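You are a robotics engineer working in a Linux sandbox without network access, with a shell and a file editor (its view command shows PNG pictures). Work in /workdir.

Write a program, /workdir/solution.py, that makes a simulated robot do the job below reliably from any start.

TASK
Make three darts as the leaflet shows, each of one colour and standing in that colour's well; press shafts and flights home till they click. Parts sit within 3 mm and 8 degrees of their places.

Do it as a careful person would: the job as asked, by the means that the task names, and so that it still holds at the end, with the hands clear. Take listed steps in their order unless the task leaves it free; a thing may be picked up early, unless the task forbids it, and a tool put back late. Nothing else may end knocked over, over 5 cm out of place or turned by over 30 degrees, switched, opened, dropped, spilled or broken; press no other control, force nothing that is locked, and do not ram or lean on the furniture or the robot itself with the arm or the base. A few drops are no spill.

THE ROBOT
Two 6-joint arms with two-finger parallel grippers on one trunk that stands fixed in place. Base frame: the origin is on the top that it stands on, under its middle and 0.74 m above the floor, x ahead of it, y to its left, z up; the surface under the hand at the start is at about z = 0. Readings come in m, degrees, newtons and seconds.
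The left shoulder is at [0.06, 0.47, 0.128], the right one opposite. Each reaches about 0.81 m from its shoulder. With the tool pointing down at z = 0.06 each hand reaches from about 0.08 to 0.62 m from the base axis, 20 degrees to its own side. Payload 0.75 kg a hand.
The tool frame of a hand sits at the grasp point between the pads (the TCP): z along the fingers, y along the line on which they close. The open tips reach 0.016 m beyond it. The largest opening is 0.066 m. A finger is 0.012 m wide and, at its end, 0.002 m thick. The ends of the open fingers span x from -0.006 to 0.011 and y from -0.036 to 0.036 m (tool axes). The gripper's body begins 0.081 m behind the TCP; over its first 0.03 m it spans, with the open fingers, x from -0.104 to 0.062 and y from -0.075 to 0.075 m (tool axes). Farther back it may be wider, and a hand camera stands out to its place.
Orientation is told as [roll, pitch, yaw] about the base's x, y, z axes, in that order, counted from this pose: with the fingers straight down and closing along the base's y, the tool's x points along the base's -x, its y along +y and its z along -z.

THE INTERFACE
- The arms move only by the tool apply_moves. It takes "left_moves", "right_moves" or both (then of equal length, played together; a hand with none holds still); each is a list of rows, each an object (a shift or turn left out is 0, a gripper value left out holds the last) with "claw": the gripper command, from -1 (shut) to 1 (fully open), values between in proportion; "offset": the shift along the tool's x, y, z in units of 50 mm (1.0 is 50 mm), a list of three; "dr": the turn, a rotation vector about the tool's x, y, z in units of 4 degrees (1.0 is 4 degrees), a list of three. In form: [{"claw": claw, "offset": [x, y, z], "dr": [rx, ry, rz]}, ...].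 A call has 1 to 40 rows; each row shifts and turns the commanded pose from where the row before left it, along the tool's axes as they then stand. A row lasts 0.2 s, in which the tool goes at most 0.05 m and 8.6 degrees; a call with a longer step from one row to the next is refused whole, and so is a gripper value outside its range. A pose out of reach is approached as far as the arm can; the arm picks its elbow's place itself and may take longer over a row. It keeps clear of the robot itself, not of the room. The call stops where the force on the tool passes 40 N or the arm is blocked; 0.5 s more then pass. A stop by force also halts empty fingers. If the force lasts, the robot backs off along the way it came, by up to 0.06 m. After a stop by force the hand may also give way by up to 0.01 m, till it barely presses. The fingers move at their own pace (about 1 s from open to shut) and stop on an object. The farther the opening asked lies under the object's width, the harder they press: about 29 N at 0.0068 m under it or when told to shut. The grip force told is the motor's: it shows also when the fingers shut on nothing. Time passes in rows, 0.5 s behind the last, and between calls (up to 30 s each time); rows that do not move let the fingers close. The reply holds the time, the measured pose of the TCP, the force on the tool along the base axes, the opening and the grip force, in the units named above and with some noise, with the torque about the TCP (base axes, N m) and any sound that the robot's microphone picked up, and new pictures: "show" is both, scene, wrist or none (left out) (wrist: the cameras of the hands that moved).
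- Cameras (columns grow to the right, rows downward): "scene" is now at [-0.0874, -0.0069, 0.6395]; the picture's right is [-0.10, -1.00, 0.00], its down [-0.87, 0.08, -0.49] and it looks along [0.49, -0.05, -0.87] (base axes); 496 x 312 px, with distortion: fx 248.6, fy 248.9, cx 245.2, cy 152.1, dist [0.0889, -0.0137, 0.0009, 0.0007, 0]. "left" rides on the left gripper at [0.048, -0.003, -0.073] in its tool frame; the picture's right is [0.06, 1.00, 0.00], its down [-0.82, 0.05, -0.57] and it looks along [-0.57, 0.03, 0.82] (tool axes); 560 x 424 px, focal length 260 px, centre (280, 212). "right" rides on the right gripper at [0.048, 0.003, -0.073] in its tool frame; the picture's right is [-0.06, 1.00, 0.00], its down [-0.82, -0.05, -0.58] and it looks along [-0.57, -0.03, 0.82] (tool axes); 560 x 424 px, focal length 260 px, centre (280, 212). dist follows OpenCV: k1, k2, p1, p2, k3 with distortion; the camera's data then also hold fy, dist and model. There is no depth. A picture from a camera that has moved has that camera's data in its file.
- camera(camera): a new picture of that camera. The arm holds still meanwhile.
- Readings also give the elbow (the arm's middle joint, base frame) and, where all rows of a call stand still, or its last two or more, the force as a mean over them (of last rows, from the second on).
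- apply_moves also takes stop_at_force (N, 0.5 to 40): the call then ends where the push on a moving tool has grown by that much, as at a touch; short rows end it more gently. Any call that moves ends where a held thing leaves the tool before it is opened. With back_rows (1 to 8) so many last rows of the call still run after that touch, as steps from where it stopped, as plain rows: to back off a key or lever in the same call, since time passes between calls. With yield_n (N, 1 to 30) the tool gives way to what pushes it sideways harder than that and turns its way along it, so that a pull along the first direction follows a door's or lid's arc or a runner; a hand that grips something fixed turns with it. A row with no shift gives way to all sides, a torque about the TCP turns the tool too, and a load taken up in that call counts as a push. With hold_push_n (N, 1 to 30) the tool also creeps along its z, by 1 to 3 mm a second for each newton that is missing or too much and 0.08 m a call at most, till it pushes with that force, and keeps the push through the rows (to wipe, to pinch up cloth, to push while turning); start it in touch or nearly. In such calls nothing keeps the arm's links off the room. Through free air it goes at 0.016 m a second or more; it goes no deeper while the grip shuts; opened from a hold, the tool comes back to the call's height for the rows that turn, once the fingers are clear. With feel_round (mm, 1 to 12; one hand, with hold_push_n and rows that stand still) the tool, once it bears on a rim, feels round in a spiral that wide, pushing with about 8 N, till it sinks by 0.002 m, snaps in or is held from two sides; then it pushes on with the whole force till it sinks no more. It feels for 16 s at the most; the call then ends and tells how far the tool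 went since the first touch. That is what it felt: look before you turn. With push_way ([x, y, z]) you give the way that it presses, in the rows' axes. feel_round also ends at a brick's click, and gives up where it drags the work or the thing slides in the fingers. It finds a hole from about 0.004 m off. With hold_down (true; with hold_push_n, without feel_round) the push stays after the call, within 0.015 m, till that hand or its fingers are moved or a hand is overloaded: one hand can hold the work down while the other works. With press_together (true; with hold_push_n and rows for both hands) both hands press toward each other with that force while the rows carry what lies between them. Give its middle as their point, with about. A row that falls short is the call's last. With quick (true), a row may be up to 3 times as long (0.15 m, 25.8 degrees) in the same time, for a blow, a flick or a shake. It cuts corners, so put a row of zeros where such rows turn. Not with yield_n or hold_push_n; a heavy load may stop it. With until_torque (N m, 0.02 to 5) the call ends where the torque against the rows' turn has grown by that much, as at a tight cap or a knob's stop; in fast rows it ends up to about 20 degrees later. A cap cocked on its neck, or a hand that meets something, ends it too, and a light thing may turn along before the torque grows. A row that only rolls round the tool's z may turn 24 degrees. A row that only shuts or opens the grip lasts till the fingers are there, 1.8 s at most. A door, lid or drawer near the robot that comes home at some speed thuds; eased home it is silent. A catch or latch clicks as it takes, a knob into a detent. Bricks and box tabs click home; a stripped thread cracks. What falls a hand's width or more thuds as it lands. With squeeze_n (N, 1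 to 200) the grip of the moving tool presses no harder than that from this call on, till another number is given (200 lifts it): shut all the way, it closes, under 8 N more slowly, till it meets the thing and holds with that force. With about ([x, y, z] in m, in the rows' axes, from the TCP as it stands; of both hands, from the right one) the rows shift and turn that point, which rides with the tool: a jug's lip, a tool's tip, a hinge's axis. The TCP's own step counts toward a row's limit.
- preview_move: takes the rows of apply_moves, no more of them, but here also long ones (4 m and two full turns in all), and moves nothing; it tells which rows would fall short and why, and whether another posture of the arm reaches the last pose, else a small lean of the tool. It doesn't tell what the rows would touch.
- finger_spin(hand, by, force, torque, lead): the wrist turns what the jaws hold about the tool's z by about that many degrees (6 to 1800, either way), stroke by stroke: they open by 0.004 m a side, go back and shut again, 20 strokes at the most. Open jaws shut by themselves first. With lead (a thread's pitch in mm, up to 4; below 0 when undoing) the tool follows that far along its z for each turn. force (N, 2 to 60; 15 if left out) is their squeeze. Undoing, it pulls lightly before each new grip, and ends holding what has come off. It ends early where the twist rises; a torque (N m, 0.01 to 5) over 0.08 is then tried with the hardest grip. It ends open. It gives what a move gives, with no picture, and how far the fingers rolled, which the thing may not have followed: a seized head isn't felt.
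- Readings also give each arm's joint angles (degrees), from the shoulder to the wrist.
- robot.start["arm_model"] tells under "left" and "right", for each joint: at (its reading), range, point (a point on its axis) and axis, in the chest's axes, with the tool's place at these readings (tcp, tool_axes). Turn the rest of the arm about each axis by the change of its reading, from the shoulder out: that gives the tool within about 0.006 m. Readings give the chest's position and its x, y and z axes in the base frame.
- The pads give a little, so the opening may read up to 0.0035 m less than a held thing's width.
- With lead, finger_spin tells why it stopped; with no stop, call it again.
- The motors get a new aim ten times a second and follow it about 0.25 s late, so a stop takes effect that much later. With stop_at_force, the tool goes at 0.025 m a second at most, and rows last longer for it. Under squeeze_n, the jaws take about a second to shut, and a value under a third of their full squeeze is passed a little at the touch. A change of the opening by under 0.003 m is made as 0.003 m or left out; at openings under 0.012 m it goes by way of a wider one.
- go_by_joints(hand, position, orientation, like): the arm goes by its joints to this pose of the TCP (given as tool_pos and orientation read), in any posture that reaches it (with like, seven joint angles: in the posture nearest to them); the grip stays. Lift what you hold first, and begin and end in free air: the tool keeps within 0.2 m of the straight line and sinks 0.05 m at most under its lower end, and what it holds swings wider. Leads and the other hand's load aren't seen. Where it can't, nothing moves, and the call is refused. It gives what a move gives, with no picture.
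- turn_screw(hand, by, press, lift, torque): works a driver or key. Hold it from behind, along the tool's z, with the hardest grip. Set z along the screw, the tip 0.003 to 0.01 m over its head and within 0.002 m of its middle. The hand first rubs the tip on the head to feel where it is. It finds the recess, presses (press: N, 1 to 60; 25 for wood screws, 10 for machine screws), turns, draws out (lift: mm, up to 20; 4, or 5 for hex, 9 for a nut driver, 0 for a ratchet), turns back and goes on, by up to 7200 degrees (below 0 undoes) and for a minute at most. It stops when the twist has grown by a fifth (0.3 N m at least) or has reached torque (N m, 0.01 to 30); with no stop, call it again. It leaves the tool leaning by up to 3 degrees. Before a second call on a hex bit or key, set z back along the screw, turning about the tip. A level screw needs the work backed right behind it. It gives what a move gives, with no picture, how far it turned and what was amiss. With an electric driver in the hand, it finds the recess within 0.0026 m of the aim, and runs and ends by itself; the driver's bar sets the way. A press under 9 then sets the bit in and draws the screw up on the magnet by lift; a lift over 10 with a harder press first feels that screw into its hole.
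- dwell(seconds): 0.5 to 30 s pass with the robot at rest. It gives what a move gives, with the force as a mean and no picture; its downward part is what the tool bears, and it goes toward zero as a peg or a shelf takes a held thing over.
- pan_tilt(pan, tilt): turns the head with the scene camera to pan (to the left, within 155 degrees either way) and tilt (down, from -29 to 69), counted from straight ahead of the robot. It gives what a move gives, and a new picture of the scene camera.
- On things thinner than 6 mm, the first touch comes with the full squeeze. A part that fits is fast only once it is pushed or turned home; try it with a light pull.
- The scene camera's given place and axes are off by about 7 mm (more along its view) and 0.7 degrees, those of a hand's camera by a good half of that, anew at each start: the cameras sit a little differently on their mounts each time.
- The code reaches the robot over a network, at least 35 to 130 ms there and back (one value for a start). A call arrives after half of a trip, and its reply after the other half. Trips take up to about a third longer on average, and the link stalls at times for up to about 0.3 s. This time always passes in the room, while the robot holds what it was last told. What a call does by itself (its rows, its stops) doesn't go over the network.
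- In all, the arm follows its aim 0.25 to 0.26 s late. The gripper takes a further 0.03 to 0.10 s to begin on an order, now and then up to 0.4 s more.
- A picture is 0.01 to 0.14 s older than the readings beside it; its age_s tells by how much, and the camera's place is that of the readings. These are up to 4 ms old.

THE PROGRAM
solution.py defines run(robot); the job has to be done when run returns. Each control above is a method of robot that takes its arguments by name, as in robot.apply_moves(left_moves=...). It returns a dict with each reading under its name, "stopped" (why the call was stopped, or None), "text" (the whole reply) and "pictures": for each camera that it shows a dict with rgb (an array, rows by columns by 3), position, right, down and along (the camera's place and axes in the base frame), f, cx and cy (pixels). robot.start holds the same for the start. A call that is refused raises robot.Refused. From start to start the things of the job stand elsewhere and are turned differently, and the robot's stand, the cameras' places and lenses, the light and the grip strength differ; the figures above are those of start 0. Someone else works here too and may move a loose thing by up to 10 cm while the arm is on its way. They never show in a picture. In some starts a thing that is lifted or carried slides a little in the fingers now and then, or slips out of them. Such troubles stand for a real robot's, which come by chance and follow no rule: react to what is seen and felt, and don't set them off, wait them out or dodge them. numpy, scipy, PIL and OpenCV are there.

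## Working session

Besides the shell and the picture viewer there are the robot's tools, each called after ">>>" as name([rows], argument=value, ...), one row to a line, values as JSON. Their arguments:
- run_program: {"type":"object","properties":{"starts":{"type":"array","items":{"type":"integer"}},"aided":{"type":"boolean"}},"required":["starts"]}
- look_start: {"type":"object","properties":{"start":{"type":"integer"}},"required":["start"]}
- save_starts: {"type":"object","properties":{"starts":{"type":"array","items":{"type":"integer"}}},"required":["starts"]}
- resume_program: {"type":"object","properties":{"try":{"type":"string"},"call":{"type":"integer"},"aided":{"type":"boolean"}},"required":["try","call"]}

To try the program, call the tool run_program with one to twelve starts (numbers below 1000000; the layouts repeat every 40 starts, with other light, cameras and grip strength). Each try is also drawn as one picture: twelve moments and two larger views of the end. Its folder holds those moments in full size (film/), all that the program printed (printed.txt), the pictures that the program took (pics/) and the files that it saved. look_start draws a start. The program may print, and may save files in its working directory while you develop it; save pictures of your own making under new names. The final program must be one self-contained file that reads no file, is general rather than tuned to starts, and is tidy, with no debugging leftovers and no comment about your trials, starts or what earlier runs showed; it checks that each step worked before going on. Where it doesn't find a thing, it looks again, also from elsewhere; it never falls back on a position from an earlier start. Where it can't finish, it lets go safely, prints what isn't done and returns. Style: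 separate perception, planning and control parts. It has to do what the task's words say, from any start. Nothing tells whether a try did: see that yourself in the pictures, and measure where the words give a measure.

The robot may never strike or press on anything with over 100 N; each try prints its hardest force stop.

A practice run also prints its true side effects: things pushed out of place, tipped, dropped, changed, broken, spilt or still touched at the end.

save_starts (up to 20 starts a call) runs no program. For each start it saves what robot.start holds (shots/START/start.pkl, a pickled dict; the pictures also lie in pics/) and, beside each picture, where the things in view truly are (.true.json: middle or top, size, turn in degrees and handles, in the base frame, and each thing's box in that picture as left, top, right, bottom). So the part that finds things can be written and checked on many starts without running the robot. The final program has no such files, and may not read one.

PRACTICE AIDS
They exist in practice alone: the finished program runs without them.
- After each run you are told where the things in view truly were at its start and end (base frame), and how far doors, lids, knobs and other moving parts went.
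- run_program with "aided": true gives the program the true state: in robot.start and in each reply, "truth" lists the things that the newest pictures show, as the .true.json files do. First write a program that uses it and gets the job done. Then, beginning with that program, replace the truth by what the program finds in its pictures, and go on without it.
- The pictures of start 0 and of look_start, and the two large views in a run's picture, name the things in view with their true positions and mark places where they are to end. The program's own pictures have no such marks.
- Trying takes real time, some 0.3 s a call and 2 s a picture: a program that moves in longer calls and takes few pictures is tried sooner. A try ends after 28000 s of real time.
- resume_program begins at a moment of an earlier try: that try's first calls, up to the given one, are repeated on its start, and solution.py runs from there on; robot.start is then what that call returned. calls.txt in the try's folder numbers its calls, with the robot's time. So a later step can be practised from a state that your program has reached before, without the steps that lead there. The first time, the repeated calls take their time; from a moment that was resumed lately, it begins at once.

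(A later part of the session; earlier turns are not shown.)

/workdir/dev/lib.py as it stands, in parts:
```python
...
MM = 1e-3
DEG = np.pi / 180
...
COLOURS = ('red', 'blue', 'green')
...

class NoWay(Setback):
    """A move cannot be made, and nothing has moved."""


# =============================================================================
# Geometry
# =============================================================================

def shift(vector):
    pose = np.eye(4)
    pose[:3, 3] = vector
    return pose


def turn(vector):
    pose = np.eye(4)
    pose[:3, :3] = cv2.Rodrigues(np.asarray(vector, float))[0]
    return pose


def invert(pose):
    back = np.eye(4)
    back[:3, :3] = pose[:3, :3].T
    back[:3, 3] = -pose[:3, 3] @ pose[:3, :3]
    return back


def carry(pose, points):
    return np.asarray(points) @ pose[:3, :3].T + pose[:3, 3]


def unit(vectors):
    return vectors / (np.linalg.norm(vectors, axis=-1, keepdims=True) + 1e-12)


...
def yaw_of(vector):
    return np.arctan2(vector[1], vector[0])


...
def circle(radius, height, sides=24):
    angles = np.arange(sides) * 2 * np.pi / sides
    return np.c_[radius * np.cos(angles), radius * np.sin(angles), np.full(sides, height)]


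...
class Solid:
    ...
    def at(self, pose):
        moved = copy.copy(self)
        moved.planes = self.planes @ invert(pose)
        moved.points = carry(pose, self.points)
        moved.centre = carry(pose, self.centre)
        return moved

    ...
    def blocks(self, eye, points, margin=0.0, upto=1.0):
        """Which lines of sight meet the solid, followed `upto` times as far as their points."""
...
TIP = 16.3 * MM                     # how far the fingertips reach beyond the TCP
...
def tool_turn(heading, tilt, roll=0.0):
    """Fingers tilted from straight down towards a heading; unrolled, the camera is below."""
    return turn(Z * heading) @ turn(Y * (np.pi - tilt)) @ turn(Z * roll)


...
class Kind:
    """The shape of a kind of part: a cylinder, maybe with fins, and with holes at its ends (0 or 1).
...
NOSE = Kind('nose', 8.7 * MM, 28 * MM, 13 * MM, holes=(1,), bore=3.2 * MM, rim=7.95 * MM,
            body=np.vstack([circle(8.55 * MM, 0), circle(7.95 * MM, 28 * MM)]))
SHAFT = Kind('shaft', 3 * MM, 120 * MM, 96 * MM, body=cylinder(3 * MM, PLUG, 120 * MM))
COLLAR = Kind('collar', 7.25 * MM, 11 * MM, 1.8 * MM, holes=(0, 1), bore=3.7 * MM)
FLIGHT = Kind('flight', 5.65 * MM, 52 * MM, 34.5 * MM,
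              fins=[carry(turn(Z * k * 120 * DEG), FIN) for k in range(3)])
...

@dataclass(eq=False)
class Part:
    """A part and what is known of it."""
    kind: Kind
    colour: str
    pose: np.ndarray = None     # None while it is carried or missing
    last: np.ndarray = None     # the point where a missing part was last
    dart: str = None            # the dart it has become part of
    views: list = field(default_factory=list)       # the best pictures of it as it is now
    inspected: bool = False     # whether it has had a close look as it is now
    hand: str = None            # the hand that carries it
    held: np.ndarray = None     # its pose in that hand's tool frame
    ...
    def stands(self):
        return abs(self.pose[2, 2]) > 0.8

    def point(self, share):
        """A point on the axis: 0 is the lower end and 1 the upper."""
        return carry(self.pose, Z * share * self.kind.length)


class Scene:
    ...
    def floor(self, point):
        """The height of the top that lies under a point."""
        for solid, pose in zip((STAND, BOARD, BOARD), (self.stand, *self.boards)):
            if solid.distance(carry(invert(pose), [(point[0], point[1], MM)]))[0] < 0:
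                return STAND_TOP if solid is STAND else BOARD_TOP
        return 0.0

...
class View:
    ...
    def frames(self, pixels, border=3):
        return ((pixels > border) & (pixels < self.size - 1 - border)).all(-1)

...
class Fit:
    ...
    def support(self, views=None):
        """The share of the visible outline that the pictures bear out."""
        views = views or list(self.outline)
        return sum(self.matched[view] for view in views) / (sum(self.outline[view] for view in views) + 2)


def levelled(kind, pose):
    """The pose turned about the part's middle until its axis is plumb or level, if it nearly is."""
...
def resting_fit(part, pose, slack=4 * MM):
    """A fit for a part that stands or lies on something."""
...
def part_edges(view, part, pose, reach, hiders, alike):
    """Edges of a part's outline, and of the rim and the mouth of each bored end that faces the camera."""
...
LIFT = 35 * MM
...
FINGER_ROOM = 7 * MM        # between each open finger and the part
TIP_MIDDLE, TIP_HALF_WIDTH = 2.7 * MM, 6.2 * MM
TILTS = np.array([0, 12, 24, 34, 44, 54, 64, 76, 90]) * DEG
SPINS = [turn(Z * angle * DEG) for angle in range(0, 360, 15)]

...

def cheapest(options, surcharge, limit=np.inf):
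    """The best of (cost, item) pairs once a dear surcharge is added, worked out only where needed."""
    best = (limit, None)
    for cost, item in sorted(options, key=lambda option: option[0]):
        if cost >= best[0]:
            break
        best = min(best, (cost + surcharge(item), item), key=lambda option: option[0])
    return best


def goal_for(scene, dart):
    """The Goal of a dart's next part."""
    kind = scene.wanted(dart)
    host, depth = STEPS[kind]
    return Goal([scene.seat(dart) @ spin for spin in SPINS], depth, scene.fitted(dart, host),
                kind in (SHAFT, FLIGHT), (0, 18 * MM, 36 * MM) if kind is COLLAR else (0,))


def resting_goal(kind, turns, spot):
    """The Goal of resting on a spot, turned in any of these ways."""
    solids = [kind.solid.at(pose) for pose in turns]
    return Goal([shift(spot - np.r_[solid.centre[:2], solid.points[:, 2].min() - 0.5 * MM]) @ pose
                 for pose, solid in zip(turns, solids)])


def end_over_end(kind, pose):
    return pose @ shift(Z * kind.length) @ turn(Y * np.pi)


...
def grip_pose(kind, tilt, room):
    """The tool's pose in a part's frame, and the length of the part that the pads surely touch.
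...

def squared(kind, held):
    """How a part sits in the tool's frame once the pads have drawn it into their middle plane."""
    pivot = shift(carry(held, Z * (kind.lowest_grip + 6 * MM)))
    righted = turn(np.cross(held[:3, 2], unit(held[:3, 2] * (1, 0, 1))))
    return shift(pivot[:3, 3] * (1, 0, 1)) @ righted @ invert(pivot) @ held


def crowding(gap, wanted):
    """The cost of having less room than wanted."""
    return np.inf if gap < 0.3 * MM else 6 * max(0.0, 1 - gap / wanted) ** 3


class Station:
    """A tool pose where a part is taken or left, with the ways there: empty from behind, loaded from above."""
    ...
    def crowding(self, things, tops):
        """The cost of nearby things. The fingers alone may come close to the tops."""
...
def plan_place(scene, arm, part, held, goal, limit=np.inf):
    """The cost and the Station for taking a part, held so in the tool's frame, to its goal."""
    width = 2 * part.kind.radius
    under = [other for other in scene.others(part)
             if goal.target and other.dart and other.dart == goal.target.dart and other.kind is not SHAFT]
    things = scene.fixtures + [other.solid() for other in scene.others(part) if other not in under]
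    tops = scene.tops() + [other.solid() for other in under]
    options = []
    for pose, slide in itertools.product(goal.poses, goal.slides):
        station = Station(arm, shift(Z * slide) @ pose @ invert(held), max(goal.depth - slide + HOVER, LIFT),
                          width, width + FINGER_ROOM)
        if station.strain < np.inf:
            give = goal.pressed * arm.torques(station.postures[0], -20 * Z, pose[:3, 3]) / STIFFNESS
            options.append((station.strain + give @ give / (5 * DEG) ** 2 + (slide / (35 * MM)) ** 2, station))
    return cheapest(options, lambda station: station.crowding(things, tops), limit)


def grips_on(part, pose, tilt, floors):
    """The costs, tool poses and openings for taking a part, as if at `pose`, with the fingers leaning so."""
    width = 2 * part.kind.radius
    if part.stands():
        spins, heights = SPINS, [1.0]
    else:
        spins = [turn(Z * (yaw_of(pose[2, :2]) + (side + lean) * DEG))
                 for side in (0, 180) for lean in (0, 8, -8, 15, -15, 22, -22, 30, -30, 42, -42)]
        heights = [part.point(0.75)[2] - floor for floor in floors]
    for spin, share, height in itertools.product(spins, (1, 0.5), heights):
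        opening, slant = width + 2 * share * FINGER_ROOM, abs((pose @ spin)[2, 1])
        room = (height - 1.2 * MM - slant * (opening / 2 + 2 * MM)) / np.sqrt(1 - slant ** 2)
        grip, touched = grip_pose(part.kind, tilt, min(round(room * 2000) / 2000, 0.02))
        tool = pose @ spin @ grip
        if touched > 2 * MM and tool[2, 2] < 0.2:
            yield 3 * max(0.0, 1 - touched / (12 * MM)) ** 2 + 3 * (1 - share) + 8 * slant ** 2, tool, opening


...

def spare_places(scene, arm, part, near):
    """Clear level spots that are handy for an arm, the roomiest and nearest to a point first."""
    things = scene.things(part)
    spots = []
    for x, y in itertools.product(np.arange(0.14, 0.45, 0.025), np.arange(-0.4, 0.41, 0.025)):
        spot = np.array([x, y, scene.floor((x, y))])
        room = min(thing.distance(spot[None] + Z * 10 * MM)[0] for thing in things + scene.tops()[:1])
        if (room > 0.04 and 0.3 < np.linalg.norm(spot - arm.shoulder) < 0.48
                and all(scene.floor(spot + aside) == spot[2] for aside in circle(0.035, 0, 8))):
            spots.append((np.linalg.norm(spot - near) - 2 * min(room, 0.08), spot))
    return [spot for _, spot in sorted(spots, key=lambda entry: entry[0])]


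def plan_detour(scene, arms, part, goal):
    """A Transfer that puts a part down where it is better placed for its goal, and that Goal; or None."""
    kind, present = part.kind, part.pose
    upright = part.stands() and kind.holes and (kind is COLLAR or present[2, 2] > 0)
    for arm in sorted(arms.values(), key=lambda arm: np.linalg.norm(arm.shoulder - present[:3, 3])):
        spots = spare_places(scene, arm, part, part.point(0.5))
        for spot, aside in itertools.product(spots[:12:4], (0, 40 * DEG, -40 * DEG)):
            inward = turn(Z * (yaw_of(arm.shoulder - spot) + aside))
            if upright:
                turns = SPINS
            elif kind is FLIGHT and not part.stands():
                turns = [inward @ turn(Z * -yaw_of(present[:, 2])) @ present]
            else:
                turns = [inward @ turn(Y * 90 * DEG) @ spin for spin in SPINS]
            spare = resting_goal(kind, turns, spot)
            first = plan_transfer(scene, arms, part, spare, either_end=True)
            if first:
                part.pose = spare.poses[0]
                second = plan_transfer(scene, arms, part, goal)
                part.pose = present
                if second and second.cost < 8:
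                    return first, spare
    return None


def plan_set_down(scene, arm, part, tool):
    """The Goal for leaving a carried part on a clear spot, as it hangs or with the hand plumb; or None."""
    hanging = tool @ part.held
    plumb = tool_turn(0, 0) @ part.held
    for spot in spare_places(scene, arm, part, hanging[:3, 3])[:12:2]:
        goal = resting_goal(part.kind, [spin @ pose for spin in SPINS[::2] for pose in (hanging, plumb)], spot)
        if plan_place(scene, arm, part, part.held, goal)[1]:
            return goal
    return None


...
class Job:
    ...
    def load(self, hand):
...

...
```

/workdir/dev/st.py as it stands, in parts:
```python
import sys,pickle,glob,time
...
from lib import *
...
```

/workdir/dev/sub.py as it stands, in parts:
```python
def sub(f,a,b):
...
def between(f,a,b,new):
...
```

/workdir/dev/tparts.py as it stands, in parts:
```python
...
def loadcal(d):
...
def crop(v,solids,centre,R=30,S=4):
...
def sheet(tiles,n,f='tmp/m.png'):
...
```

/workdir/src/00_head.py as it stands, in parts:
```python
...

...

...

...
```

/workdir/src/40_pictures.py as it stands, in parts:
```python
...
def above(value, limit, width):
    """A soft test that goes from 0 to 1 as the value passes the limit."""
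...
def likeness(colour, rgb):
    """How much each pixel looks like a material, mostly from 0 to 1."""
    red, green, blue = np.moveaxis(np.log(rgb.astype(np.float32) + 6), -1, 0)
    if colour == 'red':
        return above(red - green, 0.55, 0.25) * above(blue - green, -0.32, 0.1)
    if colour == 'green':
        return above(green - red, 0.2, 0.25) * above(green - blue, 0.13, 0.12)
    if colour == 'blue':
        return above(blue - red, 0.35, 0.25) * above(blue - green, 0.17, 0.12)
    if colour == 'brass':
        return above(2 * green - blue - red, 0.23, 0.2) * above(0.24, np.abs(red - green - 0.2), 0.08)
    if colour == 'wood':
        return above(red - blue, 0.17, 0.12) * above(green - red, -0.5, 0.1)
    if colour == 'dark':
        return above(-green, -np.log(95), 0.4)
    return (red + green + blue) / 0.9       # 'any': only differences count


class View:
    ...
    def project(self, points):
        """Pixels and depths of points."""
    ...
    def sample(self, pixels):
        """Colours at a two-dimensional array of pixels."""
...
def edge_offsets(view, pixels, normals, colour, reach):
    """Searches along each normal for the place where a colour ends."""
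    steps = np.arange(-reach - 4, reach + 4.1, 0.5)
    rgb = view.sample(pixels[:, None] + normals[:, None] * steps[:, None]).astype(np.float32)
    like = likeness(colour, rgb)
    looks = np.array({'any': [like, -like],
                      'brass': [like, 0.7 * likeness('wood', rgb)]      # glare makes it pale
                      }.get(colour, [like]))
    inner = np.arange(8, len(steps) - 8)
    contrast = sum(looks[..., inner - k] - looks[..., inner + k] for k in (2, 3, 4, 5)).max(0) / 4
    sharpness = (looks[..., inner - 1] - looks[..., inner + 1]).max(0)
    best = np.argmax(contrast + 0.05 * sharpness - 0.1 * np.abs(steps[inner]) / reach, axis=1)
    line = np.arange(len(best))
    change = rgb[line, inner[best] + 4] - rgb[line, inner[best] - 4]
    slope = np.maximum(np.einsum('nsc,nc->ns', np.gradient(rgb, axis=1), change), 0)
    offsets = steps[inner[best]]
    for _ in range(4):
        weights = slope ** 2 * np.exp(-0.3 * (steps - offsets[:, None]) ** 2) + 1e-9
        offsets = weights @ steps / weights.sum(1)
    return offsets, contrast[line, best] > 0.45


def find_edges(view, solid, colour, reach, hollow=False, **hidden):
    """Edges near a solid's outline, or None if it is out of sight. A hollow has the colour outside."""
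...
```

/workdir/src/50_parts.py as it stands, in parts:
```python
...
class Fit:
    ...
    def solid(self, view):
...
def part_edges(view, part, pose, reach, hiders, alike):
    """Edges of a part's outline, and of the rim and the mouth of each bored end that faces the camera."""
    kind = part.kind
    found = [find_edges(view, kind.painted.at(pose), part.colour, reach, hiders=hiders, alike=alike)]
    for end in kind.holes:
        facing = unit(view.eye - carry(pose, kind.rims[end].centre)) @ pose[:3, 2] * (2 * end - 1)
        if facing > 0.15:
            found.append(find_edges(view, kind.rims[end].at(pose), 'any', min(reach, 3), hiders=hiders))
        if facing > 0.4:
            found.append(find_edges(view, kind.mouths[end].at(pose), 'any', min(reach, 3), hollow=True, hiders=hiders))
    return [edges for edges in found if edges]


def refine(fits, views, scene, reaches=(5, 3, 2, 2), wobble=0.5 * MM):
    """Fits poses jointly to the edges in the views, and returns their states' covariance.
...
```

View /workdir/tmp/m.png

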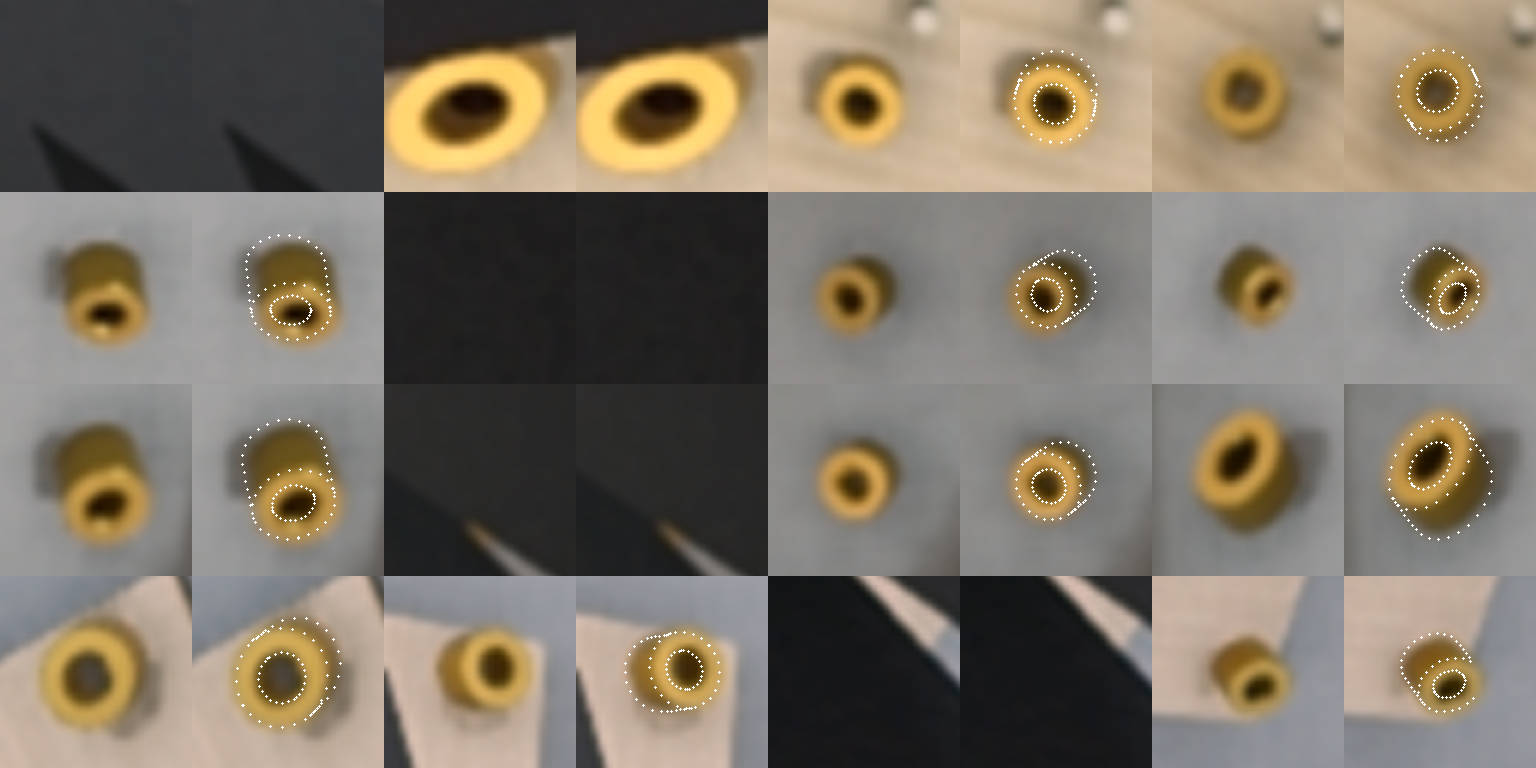

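```bash
cd /workdir; cat dev/theld.py dev/theld2.py; ls tmp/held | wc -l; dev/py dev/theld2.py collar nose 2>&1 | tail -40
```

```text
from st import *
import os
def load(f): return U(open(f,'rb')).load()
def tile(v,part,held,R=34,S=3,label=''):
    pose=v.tools[part.hand]@held if part.hand else held; k=part.kind
    c=v.project(carry(pose,Z*min(k.length/2,0.02)))[0]; M=np.array([[S,0,(R-c[0])*S],[0,S,(R-c[1])*S]])
    t=cv2.warpAffine(v.image[...,::-1],M,(2*R*S,2*R*S),flags=cv2.INTER_CUBIC)
    for q in v.project(carry(pose,np.vstack([cylinder(k.radius,0,k.length,16)])))[0]:
        cv2.circle(t,tuple((M@np.r_[q,1]).round().astype(int).tolist()),1,(255,255,255),-1)
    cv2.putText(t,label,(2,12),0,0.4,(0,255,255),1); return t
def sheet(T,n):
    T=T+[T[0]*0]*(-len(T)%n); cv2.imwrite('/workdir/tmp/a.png',np.vstack([np.hstack(T[i:i+n]) for i in range(0,len(T),n)]))
if __name__=='__main__':
    T=[]
    for f in sorted(glob.glob('/workdir/tmp/held/held*')):
        part,views,scene,truth=load(f)
        if part.kind in (NOSE,COLLAR): T.append(tile(views[0],part,part.held,label=f[-18:-4]))
    sheet(T,8); print(len(T))
from theld import *
# swing error after starting from perturbed beliefs, for held parts
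kinds=[getattr(lib,k) for k in sys.argv[1].split(',')]; E=[]
for f in sorted(glob.glob('/workdir/tmp/held/held*')):
    part,views,scene,truth=load(f)
    if part.kind not in kinds or any(s in f for s in ('start0_041','start2_0290','start0_0207','start3_0266')): continue
    h0=part.held.copy(); out=[]; tool=views[0].tools[part.hand]
    T=[t for t in truth if part.kind.name in t['name'] and part.colour in t['name']]
    T=min(T,key=lambda t:np.linalg.norm(np.array(t['centre'])-tool[:3,3]))['tilt'] if T else -1
    t0=time.time(); ref=None
    for sw,sl in ((0,0),(6,0),(-6,0),(14,0),(-14,0),(25,0),(-25,0),(0,3),(0,-3),(10,-4)):
        part.held=h0; part.held=held_fit(part,sl*MM,sw*DEG).start
        ok=measure_held(part,views,scene)
        d=twist_of(part.held@invert(h0))[4]/DEG; e=(part.held-h0)[:3,3]/MM
        if ref is None: ref=part.held; f0=held_fit(part); refine([f0],views,scene,(2,)); sup=f0.support(); tl=angle_between((tool@part.held)[:3,2],Z)/DEG; e0=e
        else: E.append((abs(twist_of(part.held@invert(ref))[4]/DEG),np.linalg.norm((part.held-ref)[:3,3])/MM))
        out.append('%5.1f%s'%(d,' ' if ok else '!'))
    print(f[-18:-4],part.kind.name[0],'sup %.2f tilt %.1f/%d'%(sup,tl,min(T,180-T)),e0,'|',''.join(out))
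E=np.array(E); print('rms swing %.1f, >4deg %.2f, rms pos %.2f'%(np.sqrt((E[:,0]**2).mean()),(E[:,0]>4).mean(),np.sqrt((E[:,1]**2).mean())))
73
Traceback (most recent call last):
  File "/workdir/dev/theld2.py", line 3, in <module>
    kinds=[getattr(lib,k) for k in sys.argv[1].split(',')]; E=[]
           ~~~~~~~^^^^^^^
AttributeError: module 'lib' has no attribute 'collar'
```

```bash
cd /workdir; time dev/py dev/theld2.py COLLAR 2>&1 | tail -14 | cut -c1-130; cat > tmp/e.py <<'E'
from sub import *
f='src/40_pictures.py'
sub(f,'''    """How much each pixel looks like a material, mostly from 0 to 1."""
    red, green, blue = np.moveaxis(np.log(rgb.astype(np.float32) + 6), -1, 0)
''','''    """How much each pixel looks like a named material or a sampled colour, from 0 to 1."""
    logs = np.log(rgb.astype(np.float32) + 6)
    red, green, blue = np.moveaxis(logs, -1, 0)
    if not isinstance(colour, str):
        return above(0.25, np.abs(logs - np.log(colour + 6)).max(-1), 0.35)
''')
sub(f,'''    if colour == 'dark':
        return above(-green, -np.log(95), 0.4)
    return (red + green + blue) / 0.9       # 'any': only differences count
''','''    return above(-green, -np.log(95), 0.4)      # dark
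''')
sub(f,'''    like = likeness(colour, rgb)
    looks = np.array({'any': [like, -like],
                      'brass': [like, 0.7 * likeness('wood', rgb)]      # glare makes it pale
                      }.get(colour, [like]))
''','''    looks = likeness(colour, rgb)[None]
    if str(colour) == 'brass':      # glare makes it as pale as wood
        looks = np.r_[looks, 0.7 * likeness('wood', rgb)[None]]
''')
f='src/50_parts.py'
between(f,'''        if facing > 0.15:''','''    return [edges for edges in found if edges]


def refine''','''        if facing > 0.25:
            face = carry(pose, circle(0.75 * kind.radius, end * kind.length))
            face = face[~np.any([solid.blocks(view.eye, face) for solid in view.hands], axis=0)]
            if len(face):
                shade = np.median(view.sample(view.project(face)[0][None])[0], axis=0)
                found.append(find_edges(view, kind.rims[end].at(pose), shade, min(reach, 3), hiders=hiders))
                if facing > 0.4:
                    found.append(find_edges(view, kind.mouths[end].at(pose), shade, min(reach, 3),
                                            hollow=True, hiders=hiders))
''')
E
dev/py tmp/e.py; dev/build.sh;  dev/py dev/theld2.py COLLAR 2>&1 | tail -14| cut -c1-130;  cd dev; time python tparts.py ../runs/015_start{0,2,3,5,6,7,8,9,10,11} | sed -e 's/| rS.*gS[^|]*//' -e 's/| rF.*//'
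```

```text
24_start7_0240 c sup 0.68 tilt 2.2/0 [-0.3  0.  -1.9] |   1.4  -2.8  -4.0   6.2  -3.4   4.6  -5.7   1.7  -2.2  -2.2 
24_start7_0273 c sup 0.76 tilt 0.6/0 [ 2.  -0.1 -2.1] |  -0.2   0.2  -0.4   0.1  -0.1   1.4   0.0   0.4   0.6   1.3 
24_start7_0308 c sup 0.82 tilt 9.6/4 [-1.3  0.  -1.1] |   7.9   9.3   8.5   7.2   7.2   9.3   4.6   5.9   7.4   6.8 
26_start0_0345 c sup 0.76 tilt 8.6/6 [ 0.7  0.3 -1.9] |   2.6   2.7   1.7   3.1   2.1   2.1   2.6   2.3   3.7   2.9 
26_start0_0380 c sup 0.71 tilt 7.5/6 [0.1 0.2 0.1] |   0.8   1.2   0.3   2.9  -0.4   0.6   1.6   0.7   2.1   0.0 
26_start0_0517 c sup 0.89 tilt 3.8/3 [-0.3 -0.1 -1.8] |  -2.1  -1.7  -2.5  -1.3  -3.0  -0.5  -3.2  -0.6  -2.1  -1.4 
26_start2_0255 c sup 0.76 tilt 4.6/3 [-1.6  0.1  0.7] |   1.1   1.4   0.9   0.7   0.7   1.0   0.9   0.0   0.4   0.8 
26_start2_0285 c sup 0.76 tilt 0.7/2 [ 0.1  0.3 -0.3] |   1.4   1.8   1.3   2.1   0.7   1.7   0.7   1.3   1.6   2.1 
26_start3_0433 c sup 0.90 tilt 4.1/2 [-1.   0.3 -0.5] |   5.7   4.2   7.3   7.4   3.3  10.5   0.9  10.5   0.8   6.1 
26_start3_0471 c sup 0.75 tilt 4.6/1 [1.3 0.  0.2] |   3.8   2.3   3.9   3.6   3.6  11.1 -10.1  -3.0   4.6   4.5 
26_start6_0607 c sup 0.75 tilt 4.6/3 [0.1 0.1 0.4] |   0.9   0.0  -0.1   0.4   0.4   1.1  -4.0   0.1   0.9   0.4 
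26_start6_0653 c sup 0.63 tilt 0.7/1 [-0.5 -0.1 -0.6] |  -0.6   0.1  -0.1   1.2  -0.0   8.6  -0.1   0.2  -4.5   1.3 
rms swing 2.7, >4deg 0.13, rms pos 0.75
24_start7_0240 c sup 0.81 tilt 1.4/0 [-0.7 -0.  -1.2] |  -2.1  -1.6  -1.9  -1.8  -2.7  -1.6  -2.8  -4.1  -3.2  -2.2 
24_start7_0273 c sup 0.83 tilt 1.7/0 [ 2.1 -0.1 -1.9] |   1.8   2.2   1.4   2.5   0.8   1.6  -0.2   1.0   1.9   2.5 
24_start7_0308 c sup 0.82 tilt 9.5/4 [-1.3  0.  -1.1] |   7.9   7.3   8.4   7.0   7.0   8.8 -23.7   7.8   7.9   8.1 
26_start0_0345 c sup 0.79 tilt 9.1/6 [ 0.9  0.3 -2.3] |   3.1   3.1   2.8   3.5   2.5   4.5   2.7   2.9   3.4   4.4 
26_start0_0380 c sup 0.86 tilt 7.3/6 [-0.   0.2  0.2] |   0.5   0.8   0.2   0.7  -0.3   0.9   0.5   0.3   0.5   1.1 
26_start0_0517 c sup 0.84 tilt 3.6/3 [-0.2 -0.1 -1.8] |  -1.9  -2.5  -2.3  -0.4  -2.7  -0.5  -2.8  -1.9  -1.9  -1.3 
26_start2_0255 c sup 0.84 tilt 4.6/3 [-1.6  0.   0.7] |   1.1   1.3   0.9   1.6   0.6   1.6   0.9   1.1   2.5   0.5 
26_start2_0285 c sup 0.73 tilt 0.3/2 [ 0.7  0.3 -1.2] |   1.8   2.0   1.5   2.4   1.1   2.5   0.5   1.8   2.1   2.4 
26_start3_0433 c sup 0.78 tilt 1.2/2 [-1.4  0.4 -1.2] |   0.6   4.3   0.3   7.8   0.1  10.4  -0.0   0.7   0.8   6.2 
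26_start3_0471 c sup 0.72 tilt 1.7/1 [1.5 0.  0. ] |   0.8   0.9  -1.5  -4.7 -10.9   0.8   0.4  -3.0  -0.1  -5.8 
26_start6_0607 c sup 0.81 tilt 4.5/3 [0.2 0.1 0.3] |   0.7   0.9   0.6   1.1   0.3   1.5   0.8   0.7   0.8   1.1 
26_start6_0653 c sup 0.77 tilt 1.2/1 [ 0.  -0.  -1.2] |   0.7   0.9   0.4   1.3   0.1   0.6   0.9   0.6   0.8   0.5 
rms swing 3.7, >4deg 0.06, rms pos 0.44
5_start0 5.2s rN 0.8/93% h2.8| bN 3.0/96% h4.9| gN 1.8/93% h5.1| bC 1.6/86% h4.0| bC_ 1.8/71% h0.0| bC 2.1/86% h3.9
5_start2 4.8s rN 1.2/92% h2.7| bN_ 0.8/91% h0.2| gN 0.8/86% h2.4| bC 2.6/80% h2.2| bC 2.1/70% h2.4| bC 1.6/81% h3.9
5_start3 4.6s rN 1.6/88% h2.7| bN 0.9/91% h4.7| gN_ 1.3/91% h0.0| bC 2.4/72% h1.5| bC_ 0.4/68% h0.7| bC 1.4/79% h3.9
5_start5 4.9s rN 1.6/92% h3.4| bN 0.9/94% h4.0| gN 1.2/95% h4.2| bC 2.6/80% h2.5| bC 2.0/85% h2.2| bC 1.8/89% h3.0
5_start6 4.8s rN 1.9/97% h5.3| bN_ 1.4/97% h0.9| gN 1.7/87% h1.9| bC_ 1.5/85% h0.0| bC 0.9/87% h2.6| bC 2.3/92% h2.5
5_start7 4.8s rN 0.7/93% h3.9| bN 1.0/95% h5.3| gN 2.3/88% h2.2| bC_ 1.7/84% h0.5| bC 2.3/76% h3.1| bC 1.2/85% h2.8
5_start8 5.4s rN 0.9/88% h2.0| bN 0.9/90% h3.9| gN 0.6/88% h3.6| bC 2.7/83% h3.3| bC 1.1/86% h2.1| bC 1.9/93% h2.1
5_start9 5.2s rN 1.3/90% h2.7| bN 1.7/97% h4.8| gN 0.6/85% h1.0| bC_ 1.3/79% h0.0| bC 2.1/94% h2.3| bC 1.3/84% h3.9
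_start10 4.5s rN 0.8/93% h3.7| bN 1.4/94% h3.5| gN 0.9/94% h5.0| bC 2.4/84% h1.7| bC 1.5/93% h2.8| bC 2.6/91% h2.7
_start11 5.3s rN 1.5/94% h2.9| bN_ 0.8/74% h0.7| gN 0.8/83% h3.7| bC 1.6/86% h2.9| bC 1.6/85% h3.1| bC 1.7/77% h4.3
real	0m15.588s
user	0m15.746s
sys	0m0.036s

real	0m52.507s
user	0m52.601s
sys	0m0.230s
```

```bash
cd /workdir/dev; cat > ../tmp/g.py <<'E'
from tparts import *
tiles=[]
for d in (0,2,3,5,6,7,8,9,10,11):
    d='../runs/015_start%d'%d
    log,arms,views,sc=loadcal(d)
    for p,pose in zip(sc.parts,pickle.load(open(d+'/parts.pkl','rb'))): p.pose=pose
    T={}
    for r in log:
        for x in r['truth']:
            if 'collar' in x['name']: T[tuple(np.round(x['centre'],2))]=x
    print(d[-8:],end=' ')
    for p in sc.parts:
        if p.kind is COLLAR:
            t=min(T.values(),key=lambda x:np.linalg.norm(p.point(.5)-x['centre']))
            print('S' if p.stands() else 'L','z%.1f/%.0f tilt %s'%(p.point(.5)[2]/MM,t['centre'][2]/MM,t.get('tilt')),end=' | ')
            if p.stands()!=(t.get('tilt',0)%180<20):
                vs=sorted([v for v in views if v.frames(v.project(p.point(.5))[0]) and len(part_edges(v,p,p.pose,2,[],[]))],key=lambda v:np.linalg.norm(v.eye-p.point(.5)))[:4]
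                for v in (vs*4)[:4]: tiles.append(crop(v,[],p.point(.5),16,5)); tiles.append(crop(v,[COLLAR.painted.at(p.pose),COLLAR.rims[1].at(p.pose),COLLAR.mouths[1].at(p.pose)],p.point(.5),16,5))
    print()
print(t)
if tiles: sheet(tiles,8)
E
./py ../tmp/g.py
```

```text
5_start0 S z13.7/15 tilt 0 | L z6.8/7 tilt 90 | S z13.7/15 tilt 0 | 
5_start2 S z3.6/6 tilt 0 | S z13.0/15 tilt 0 | S z13.5/15 tilt 0 | 
5_start3 S z3.8/6 tilt 0 | L z6.8/7 tilt 90 | S z13.7/15 tilt 0 | 
5_start5 S z3.4/6 tilt 0 | S z4.6/6 tilt 0 | S z4.2/6 tilt 0 | 
5_start6 L z7.1/7 tilt 90 | S z5.7/6 tilt 0 | S z4.3/6 tilt 0 | 
5_start7 L z6.7/7 tilt 90 | S z12.8/15 tilt 0 | S z4.9/6 tilt 0 | 
5_start8 S z3.5/6 tilt 0 | S z4.9/6 tilt 0 | S z5.1/6 tilt 0 | 
5_start9 L z6.5/7 tilt 90 | S z4.2/6 tilt 0 | S z13.8/15 tilt 0 | 
_start10 S z5.0/6 tilt 0 | S z4.9/6 tilt 0 | S z4.2/6 tilt 0 | 
_start11 S z13.4/15 tilt 0 | S z13.9/15 tilt 0 | S z13.8/15 tilt 0 | 
{'name': 'brass collar', 'centre': [0.296, -0.388, 0.015], 'size': [0.015, 0.014, 0.011], 'yaw': -129.0, 'tilt': 0, 'foot_top_z': [0.009, 0.02]}
```

```bash
cd /workdir/dev; cat > ../tmp/g.py <<'E'
from tparts import *
import lib
C=[]
for d in (0,2,3,5,6,7,8,9,10,11):
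    d='../runs/015_start%d'%d
    log,arms,views,sc=loadcal(d)
    for p,pose in zip(sc.parts,pickle.load(open(d+'/parts.pkl','rb'))): p.pose=pose
    for p in sc.parts:
        if p.kind.holes: C.append((p,views,sc,p.kind))
def test(K,new):
    Z_=[];S=[];L=[]
    for p,views,sc,k in C:
        if k is K:
            p.kind=new; pose=levelled(new,p.pose); fl=sc.floor(p.point(.5)); zt=fl+(new.length/2 if p.stands() else K.radius)
            pose=shift(Z*(zt-carry(pose,Z*new.length/2)[2]))@pose
            f=resting_fit(p,pose); f.spread[2]=2*MM; refine([f],views,sc)
            (Z_ if p.stands() else L).append((carry(f.pose(),Z*new.length/2)[2]-zt)/MM); S.append(f.support()); p.kind=k
    print('stand z %.2f sd %.2f | lying z %.2f | sup %.3f'%(np.mean(Z_),np.std(Z_),np.mean(L),np.mean(S)))
for r,rim,bore,l in ((7.25,7.25,3.7,11),(7,7,3.7,11),(7.25,6.8,3.7,11),(7,6.6,3.7,11),(7,7,3.4,11),(7,7,4,11),(7.25,7.25,3.7,10),(7,7,3.7,10)):
    print(r,rim,bore,l,end=': '); test(COLLAR,Kind('collar',r*MM,l*MM,1.8*MM,holes=(0,1),bore=bore*MM,rim=rim*MM))
test(NOSE,NOSE)
E
./py ../tmp/g.py
```

```text
7.25 7.25 3.7 11: stand z -1.30 sd 0.79 | lying z -1.10 | sup 0.812
7 7 3.7 11: stand z -1.20 sd 0.78 | lying z -1.09 | sup 0.810
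7.25 6.8 3.7 11: stand z -1.16 sd 0.79 | lying z -1.17 | sup 0.808
7 6.6 3.7 11: stand z -1.08 sd 0.80 | lying z -1.12 | sup 0.807
7 7 3.4 11: stand z -1.10 sd 0.82 | lying z -1.08 | sup 0.813
7 7 4 11: stand z -1.33 sd 0.78 | lying z -1.09 | sup 0.806
7.25 7.25 3.7 10: stand z -0.34 sd 0.71 | lying z -0.83 | sup 0.820
7 7 3.7 10: stand z -0.28 sd 0.69 | lying z -0.80 | sup 0.818
stand z -0.48 sd 0.72 | lying z -0.13 | sup 0.890
```

```bash
cd /workdir; cat > tmp/e.py <<'E'
from sub import *
sub('src/30_things.py',"Kind('collar', 7.25 * MM, 11 * MM,","Kind('collar', 7.15 * MM, 10.5 * MM,")
sub('src/00_head.py','''class NoWay(Setback):
    """A move cannot be made, and nothing has moved."""
''','''class NoWay(Setback):
    """A move cannot be made, and nothing has moved."""


class BadGrip(Setback):
    """A part is held in a way that is of no use."""
''')
f='src/65_grips.py'
between(f,'''@dataclass
class Transfer:''','def cheapest','''@dataclass
class Pick:
    """A way of taking a part."""
    cost: float
    arm: Arm
    held: np.ndarray        # the part's pose in the tool's frame
    opening: float
    flipped: bool           # whether the part is taken by its lower end


''')
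between(f,'def squared(','def crowding','''def is_endwise(held):
    """Whether the pads are on a part's end faces."""
    return abs(held[1, 2]) > 0.7


def width_of(kind, held):
    return kind.length if is_endwise(held) else 2 * kind.radius


def squared(kind, held):
    """How a part sits in the tool's frame once the pads have drawn it into their middle plane."""
    height, plane = (kind.length / 2, Y) if is_endwise(held) else (kind.lowest_grip + 6 * MM, X + Z)
    pivot = shift(carry(held, Z * height))
    righted = turn(np.cross(held[:3, 2], unit(held[:3, 2] * plane)))
    return shift(pivot[:3, 3] * (1, 0, 1)) @ righted @ invert(pivot) @ held


def grounded(scene, kind, pose):
    """The pose brought down or up onto the top under it, if it nearly rests there."""
    if not kind.holes:
        return pose
    pose = levelled(kind, pose)
    solid = kind.solid.at(pose)
    gap = solid.points[:, 2].min() - scene.floor(solid.centre)
    return shift(-Z * gap) @ pose if abs(gap) < 3.5 * MM else pose


''')
sub(f,'''    width = 2 * part.kind.radius
    under = [''','''    if goal.target and is_endwise(held):
        return limit, None
    width = width_of(part.kind, held)
    under = [''')
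between(f,'def grips_on(','def spare_places','''def side_grips(kind, pose, floors, tilt):
    """The costs, tool poses and openings for taking a part by its sides, the fingers leaning so from its axis."""
    if abs(pose[2, 2]) > 0.8:
        spins, heights = SPINS, [1.0]
    else:
        spins = [turn(Z * (yaw_of(pose[2, :2]) + (side + lean) * DEG))
                 for side in (0, 180) for lean in (0, 8, -8, 15, -15, 22, -22, 30, -30, 42, -42)]
        heights = [carry(pose, Z * 0.75 * kind.length)[2] - floor for floor in floors]
    for spin, share, height in itertools.product(spins, (1, 0.5), heights):
        opening, slant = 2 * (kind.radius + share * FINGER_ROOM), abs((pose @ spin)[2, 1])
        room = (height - 1.2 * MM - slant * (opening / 2 + 2 * MM)) / np.sqrt(1 - slant ** 2)
        grip, touched = grip_pose(kind, tilt, min(round(room * 2000) / 2000, 0.02))
        tool = pose @ spin @ grip
        if touched > 2 * MM and tool[2, 2] < 0.2:
            yield 3 * max(0.0, 1 - touched / (12 * MM)) ** 2 + 3 * (1 - share) + 8 * slant ** 2, tool, opening


def end_grips(kind, pose, floors, tilt):
    """The same for taking a lying part by its end faces, the fingers leaning so from straight down."""
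    middle = carry(pose, Z * kind.length / 2)
    for side, aside, share, floor in itertools.product((90, -90), (0, 3, -3), (1, 0.5), floors):
        tool = shift(middle) @ tool_turn(yaw_of(pose[:, 2]) + side * DEG, tilt) @ shift(X * aside * MM)
        room = tool[2, 3] - floor - 1.2 * MM - TIP_HALF_WIDTH * abs(np.sin(tilt))
        beyond = min(room / np.cos(tilt), kind.radius - 2 * MM)
        if beyond > -2 * MM:
            yield (1.5 + abs(aside) / 4 + 3 * (1 - share) + max(0.0, 1 - beyond / (3 * MM)),
                   tool @ shift((-TIP_MIDDLE, 0, beyond - TIP)), kind.length + 2 * share * FINGER_ROOM)


def plan_picks(scene, arms, part, pose, any_end=False):
    """The best way to take a part at a pose, for each arm and each way of holding it.

    Unless `any_end` is set, only the grips are tried that serve for fitting it.
    """
    kind, things, tops = part.kind, scene.things(part), scene.tops()
    pose = grounded(scene, kind, pose)
    floors = {scene.floor(carry(pose, Z * 0.75 * kind.length) + aside) for aside in circle(18 * MM, 0, 12)}
    tilts = np.r_[TILTS, -TILTS[1:]]
    families = [(False, side_grips(kind, pose, floors, tilt)) for tilt in tilts]
    if kind is COLLAR or kind is NOSE and any_end:
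        families += [(True, side_grips(kind, end_over_end(kind, pose), floors, tilt)) for tilt in tilts]
    if kind.holes and any_end and abs(pose[2, 2]) < 0.2:
        families += [(False, end_grips(kind, pose, floors, tilt)) for tilt in tilts if abs(tilt) < 60 * DEG]
    picks = []
    for flipped, grips in families:
        grips = list(grips)
        for arm in arms.values():
            stations = [(cost, Station(arm, tool, LIFT, width_of(kind, invert(tool) @ pose), opening))
                        for cost, tool, opening in grips]
            cost, station = cheapest([(cost + station.strain, station) for cost, station in stations],
                                     lambda station: station.crowding(things, tops), WORST_COST)
            if station:
                picks.append(Pick(cost, arm, invert(station.tool) @ pose, station.openings[0], flipped))
    return picks


def as_held(kind, pick):
    """A part's pose in the tool's frame after a Pick. A collar's upper end is the one that is held."""
    return end_over_end(kind, pick.held) if kind is COLLAR and pick.flipped else pick.held


def plan_transfer(scene, part, picks, goal, limit=WORST_COST):
    """The cost of the best way of taking a part to a goal, and its Pick or None."""
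    return cheapest([(pick.cost, pick) for pick in picks],
                    lambda pick: plan_place(scene, pick.arm, part, as_held(part.kind, pick), goal, limit)[0], limit)


''')
between(f,'def plan_detour(','def plan_set_down','''def plan_detour(scene, arms, part, goal, limit):
    """A Pick and a Goal that put a part down where it is better placed for its own goal; or None.

    Neither of the two transfers may cost as much as `limit`.
    """
    kind, picks = part.kind, plan_picks(scene, arms, part, part.pose, any_end=True)
    upright = part.stands() and kind.holes and (kind is COLLAR or part.pose[2, 2] > 0)
    for arm in sorted(arms.values(), key=lambda arm: np.linalg.norm(arm.shoulder - part.pose[:3, 3])):
        spots = spare_places(scene, arm, part, part.point(0.5))
        for spot, aside in itertools.product(spots[:12:4], (0, 40 * DEG, -40 * DEG)):
            inward = turn(Z * (yaw_of(arm.shoulder - spot) + aside))
            if upright:
                turns = SPINS
            elif kind is FLIGHT and not part.stands():
                turns = [inward @ turn(Z * -yaw_of(part.pose[:, 2])) @ part.pose]
            else:
                turns = [inward @ turn(Y * 90 * DEG) @ spin for spin in SPINS]
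            spare = resting_goal(kind, turns, spot)
            _, pick = plan_transfer(scene, part, picks, spare, limit)
            if pick and plan_transfer(scene, part, plan_picks(scene, arms, part, spare.poses[0]), goal,
                                      min(limit, FAIR_COST + 1.5))[1]:
                return pick, spare
    return None


''')
sub(f,'''SPINS = [''','''FAIR_COST, WORST_COST = 6.5, 30.0       # of a transfer: beyond these it is avoided, and not made at all
SPINS = [''')
E
dev/py tmp/e.py; dev/build.sh; cat > dev/tplan.py <<'E'
from tparts import *
import lib
def main():
  for d in sys.argv[1:]:
    log,arms,views,sc=loadcal(d)
    for p,pose in zip(sc.parts,pickle.load(open(d+'/parts.pkl','rb'))): p.pose=pose
    print(d[-8:],end=' '); t=time.time()
    for kind in (NOSE,SHAFT,COLLAR,FLIGHT):
        for c in COLOURS[::-1]:
            p=[p for p in sc.parts if p.kind is kind and p.colour in (c,'brass') and not p.dart][0]
            g=goal_for(sc,c); cost,pk=plan_transfer(sc,p,plan_picks(sc,arms,p,p.pose),g)
            tag=c[0]+kind.name[0].upper()+('' if p.stands() else '_')
            if cost>FAIR_COST:
                de=plan_detour(sc,arms,p,g,cost-1.5); tag+='[%.0f>D%s]'%(cost,de and '%.1f%s'%(de[0].cost,'E'*int(is_endwise(de[0].held))))
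                if de: p.pose=de[1].poses[0]; cost,pk=plan_transfer(sc,p,plan_picks(sc,arms,p,p.pose),g)
            if pk:
                h=as_held(kind,pk); print('%s %s%.0f c%.1f|'%(tag,pk.arm.hand[0],np.arctan2(-h[0,2],-h[2,2])/DEG,cost),end=' ')
            else: print(tag,'NONE|',end=' ')
            p.pose=g.poses[0]; p.dart=c
    print('%.0fs'%(time.time()-t))
if __name__=='__main__': main()
E
cd dev; (python tplan.py ../runs/015_start{0,2,3,5,6} > ../tmp/o1 &  python tplan.py ../runs/015_start{7,8,9,10,11} > ../tmp/o2; wait; cat ../tmp/o1 ../tmp/o2)
```

```text
5_start0 gN l24 c0.1| bN l0 c0.0| rN l0 c0.0| gS l24 c0.7| bS l12 c0.4| rS l0 c0.3| gC r0 c2.3| bC_[7>D3.7] r90 c2.9| rC r24 c2.4| gF_ r54 c3.2| bF_ l-44 c2.6| rF_[13>D0.2] r44 c2.6| 12s
5_start2 gN r24 c0.0| bN_[8>D1.5] l64 c4.6| rN r24 c0.0| gS l24 c0.7| bS l12 c0.4| rS l0 c0.2| gC r34 c2.0| bC r0 c2.3| rC r12 c2.4| gF_ r-44 c2.4| bF_ r44 c2.3| rF_[17>D0.0] r44 c2.0| 12s
5_start3 gN_[30>D0.0] l64 c5.4| bN l-12 c0.0| rN l0 c0.0| gS l24 c0.7| bS l12 c0.4| rS l0 c0.3| gC r0 c2.3| bC_ r76 c1.9| rC r24 c2.5| gF_ r-76 c6.0| bF_ r-34 c2.2| rF_ r-44 c3.7| 9s
5_start5 gN l-24 c0.0| bN l0 c0.0| rN r12 c0.0| gS l24 c0.7| bS l12 c0.4| rS l0 c0.2| gC r44 c1.7| bC r0 c2.3| rC l44 c1.6| gF_[8>D0.9] r-76 c5.8| bF_[16>D0.6] r-44 c5.4| rF_ r-44 c3.1| 12s
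5_start6 gN l24 c0.0| bN_[30>D1.6E] l64 c3.4| rN l0 c0.0| gS l34 c1.1| bS l12 c0.4| rS l0 c0.3| gC_ r90 c6.3| bC r0 c2.3| rC r24 c2.4| gF_ l-44 c4.6| bF_ r64 c5.3| rF_[24>D0.1] r44 c2.0| 9s
5_start7 gN r0 c0.0| bN l44 c3.1| rN l0 c0.0| gS l24 c0.8| bS l12 c0.4| rS l0 c0.2| gC_ r64 c1.9| bC r12 c2.3| rC l0 c2.3| gF_ r54 c4.0| bF_ r-64 c5.6| rF_[15>D0.0] r44 c2.0| 12s
5_start8 gN l24 c0.2| bN l-12 c0.0| rN l0 c0.0| gS l24 c0.9| bS l12 c0.4| rS l0 c0.3| gC r44 c1.6| bC r0 c2.3| rC r24 c2.4| gF_ r54 c3.2| bF_ r-54 c4.3| rF_ r-44 c3.6| 11s
5_start9 gN r-12 c0.0| bN l-12 c0.0| rN l24 c0.0| gS l34 c1.0| bS l12 c0.5| rS l0 c0.3| gC_ r64 c3.0| bC r0 c2.3| rC r24 c2.6| gF_ r-64 c6.2| bF_ l-54 c5.6| rF_ r44 c2.0| 9s
_start10 gN l24 c0.0| bN r0 c0.0| rN l-24 c0.0| gS l34 c1.0| bS l12 c0.5| rS l0 c0.3| gC r44 c1.6| bC r0 c2.3| rC r24 c2.4| gF_ r-44 c2.9| bF_[10>D0.0] r-64 c7.3| rF_ l-34 c3.1| 10s
_start11 gN l-24 c0.0| bN_ l64 c2.7| rN l0 c0.0| gS l24 c0.7| bS l12 c0.4| rS l0 c0.3| gC r44 c1.9| bC r0 c2.3| rC r24 c2.4| gF_ r-44 c3.1| bF_ r-44 c2.9| rF_ r54 c4.3| 10s
```

```bash
cd /workdir; grep -n "flight by" runs/026_start0/trace.txt runs/026_start2/trace.txt runs/026_start6/trace.txt| cut -c1-100; awk '$1+0>=540' runs/026_start0/trace.txt | grep -E " in |line up|by " | cut -c1-140 | head -90
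```

```text
runs/026_start0/trace.txt:395: 535 784.1 green flight by right cost 3.2 tilt 54.00
runs/026_start0/trace.txt:425: 564 830.1 blue flight by left cost 2.6 tilt 44.00
runs/026_start0/trace.txt:473: 616 908.9 red flight by right cost 2.7 tilt 44.00
runs/026_start2/trace.txt:568: 888 1246.0 green flight by right cost 2.5 tilt 44.00
runs/026_start6/trace.txt:376: 678 936.3 green flight by left cost 4.4 tilt 44.00
runs/026_start6/trace.txt:426: 734 1016.8 red flight by right cost 4.3 tilt 54.00
 550 812.2   line up [ 0.2 -8.8 32. ] lean 3.6 sd [0.2 3.4] | err [-2.9 -4.8  0.8] t7 | err [ 0.1 -1.4 -0.2] t0 REL [-3.  -3.5  0.9]
 554 819.2   line up [-0.1 -0.6  3.6] lean 0.5 sd [0.1 0.2] | err [-2.3 -4.9  1.3] t3 | err [ 0.1 -1.  -0.2] t0 REL [-2.4 -3.8  1.6]
 554 819.2    in [-0.1 -0.6  3.6] [-0.2, 1.1, 2.8] None
 555 820.9    in [ 0.2 -0.7 -2.2] [0.3, -1.1, 3.5] None
 556 822.0    in [ 0.4  0.8 -3.4] [-1.1, 1.7, 5.6] None
 557 823.0    in [ 1.1  1.8 -4.4] [-0.8, -0.3, 7.3] None
 557 823.0    in [ 1.1  1.8 -4.4] [-0.8, -0.3, 7.3] None
 558 823.9    in [-0.1  1.  -8.1] [0.5, -0.2, 7.4] None
 559 824.9    in [-0.2 -0.2 -9.5] [0.6, 0.0, 9.4] None
 560 825.8    in [ -1.   -0.7 -10.6] [-0.6, 0.4, 11.9] None
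 561 826.7    in [ -1.   -2.1 -15.3] [-0.6, 1.5, 12.2] snap
 564 830.1 blue flight by left cost 2.6 tilt 44.00
 577 852.9   line up [-1.6  1.5 36. ] lean 2.9 sd [0.2 3.8] | err [-3.3  0.3  0.2] t3 | err [ 0.2 -2.7 -0.7] t0 REL [-3.6  3.1  0.9]
 582 861.5   line up [-0.3 -0.3  4. ] lean 0.1 sd [0.1 3.6] | err [-3.9 -0.   1.4] t0 | err [ 0.4 -2.5 -0.6] t0 REL [-4.3  2.4  2. ]
 585 867.7   line up [2.  1.7 2. ] lean 0.8 sd [0.1 0.2] | err [-3.7  0.3  0.7] t0 | err [-1.1 -3.5 -0.3] t0 REL [-2.6  3.8  1. ]
 589 874.3   line up [ 0.6 -0.   4.1] lean 0.2 sd [0.1 0.1] | err [-3.4  0.5  0.7] t1 | err [-1.1 -3.4 -0.4] t0 REL [-2.3  3.9  1.1]
 589 874.3    in [ 0.6 -0.   4.1] [1.2, -0.9, 2.7] None
 590 875.9    in [ 0.9 -1.  -1.7] [0.6, -0.3, 3.2] None
 591 877.0    in [ 0.6 -1.5 -3.6] [1.8, -3.1, 6.0] None
 592 878.0    in [ 0.6 -2.  -5. ] [1.5, -2.5, 6.6] None
 592 878.0    in [ 0.6 -2.  -5. ] [1.5, -2.5, 6.6] None
 593 878.9    in [ 0.2 -0.5 -8.4] [0.1, 0.0, 6.2] None
 594 879.7    in [ -0.6  -0.1 -10. ] [1.0, -2.0, 8.8] None
 595 880.6    in [  0.1   0.2 -11. ] [1.3, -2.6, 13.0] None
 596 881.6    in [ -0.4   1.4 -15.4] [0.4, -1.2, 12.6] snap
 616 908.9 red flight by right cost 2.7 tilt 44.00
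 630 938.0   line up [ 3.9 -6.8 31.9] lean 2.7 sd [0.1 0.2] | err [ 3.2 -5.1 -0.1] t2 | err [ 1.5 -2.3 -1. ] t0 REL [ 1.7 -2.9  0.9]
 634 944.8   line up [-0.6  0.3  2. ] lean 1.4 sd [0.1 0.2] | err [ 4.4 -4.3 -0.1] t1 | err [ 1.5 -2.1 -1.1] t0 REL [ 2.9 -2.1  1. ]
 634 944.8    in [-0.6  0.3  2. ] [0.7, 2.5, 2.2] None
 635 946.4    in [-0.7  0.2 -2.7] [1.9, 2.5, 3.0] None
 636 947.4    in [-0.2  0.9 -3.1] [0.3, 0.8, 4.0] None
 637 948.4    in [-0.3  1.9 -3.6] [0.7, 0.2, 5.0] None
 638 949.5    in [ 0.   2.7 -4.4] [0.0, 0.9, 7.1] None
 638 949.5    in [ 0.   2.7 -4.4] [0.0, 0.9, 7.1] None
 639 950.5    in [-0.8  2.3 -8.9] [-0.3, 0.9, 7.1] None
 640 951.3    in [ -0.2   1.9 -11.2] [1.4, 3.8, 11.4] None
 641 952.2    in [ -0.5  -1.1 -15.6] [-0.8, 1.5, 9.3] snap
```

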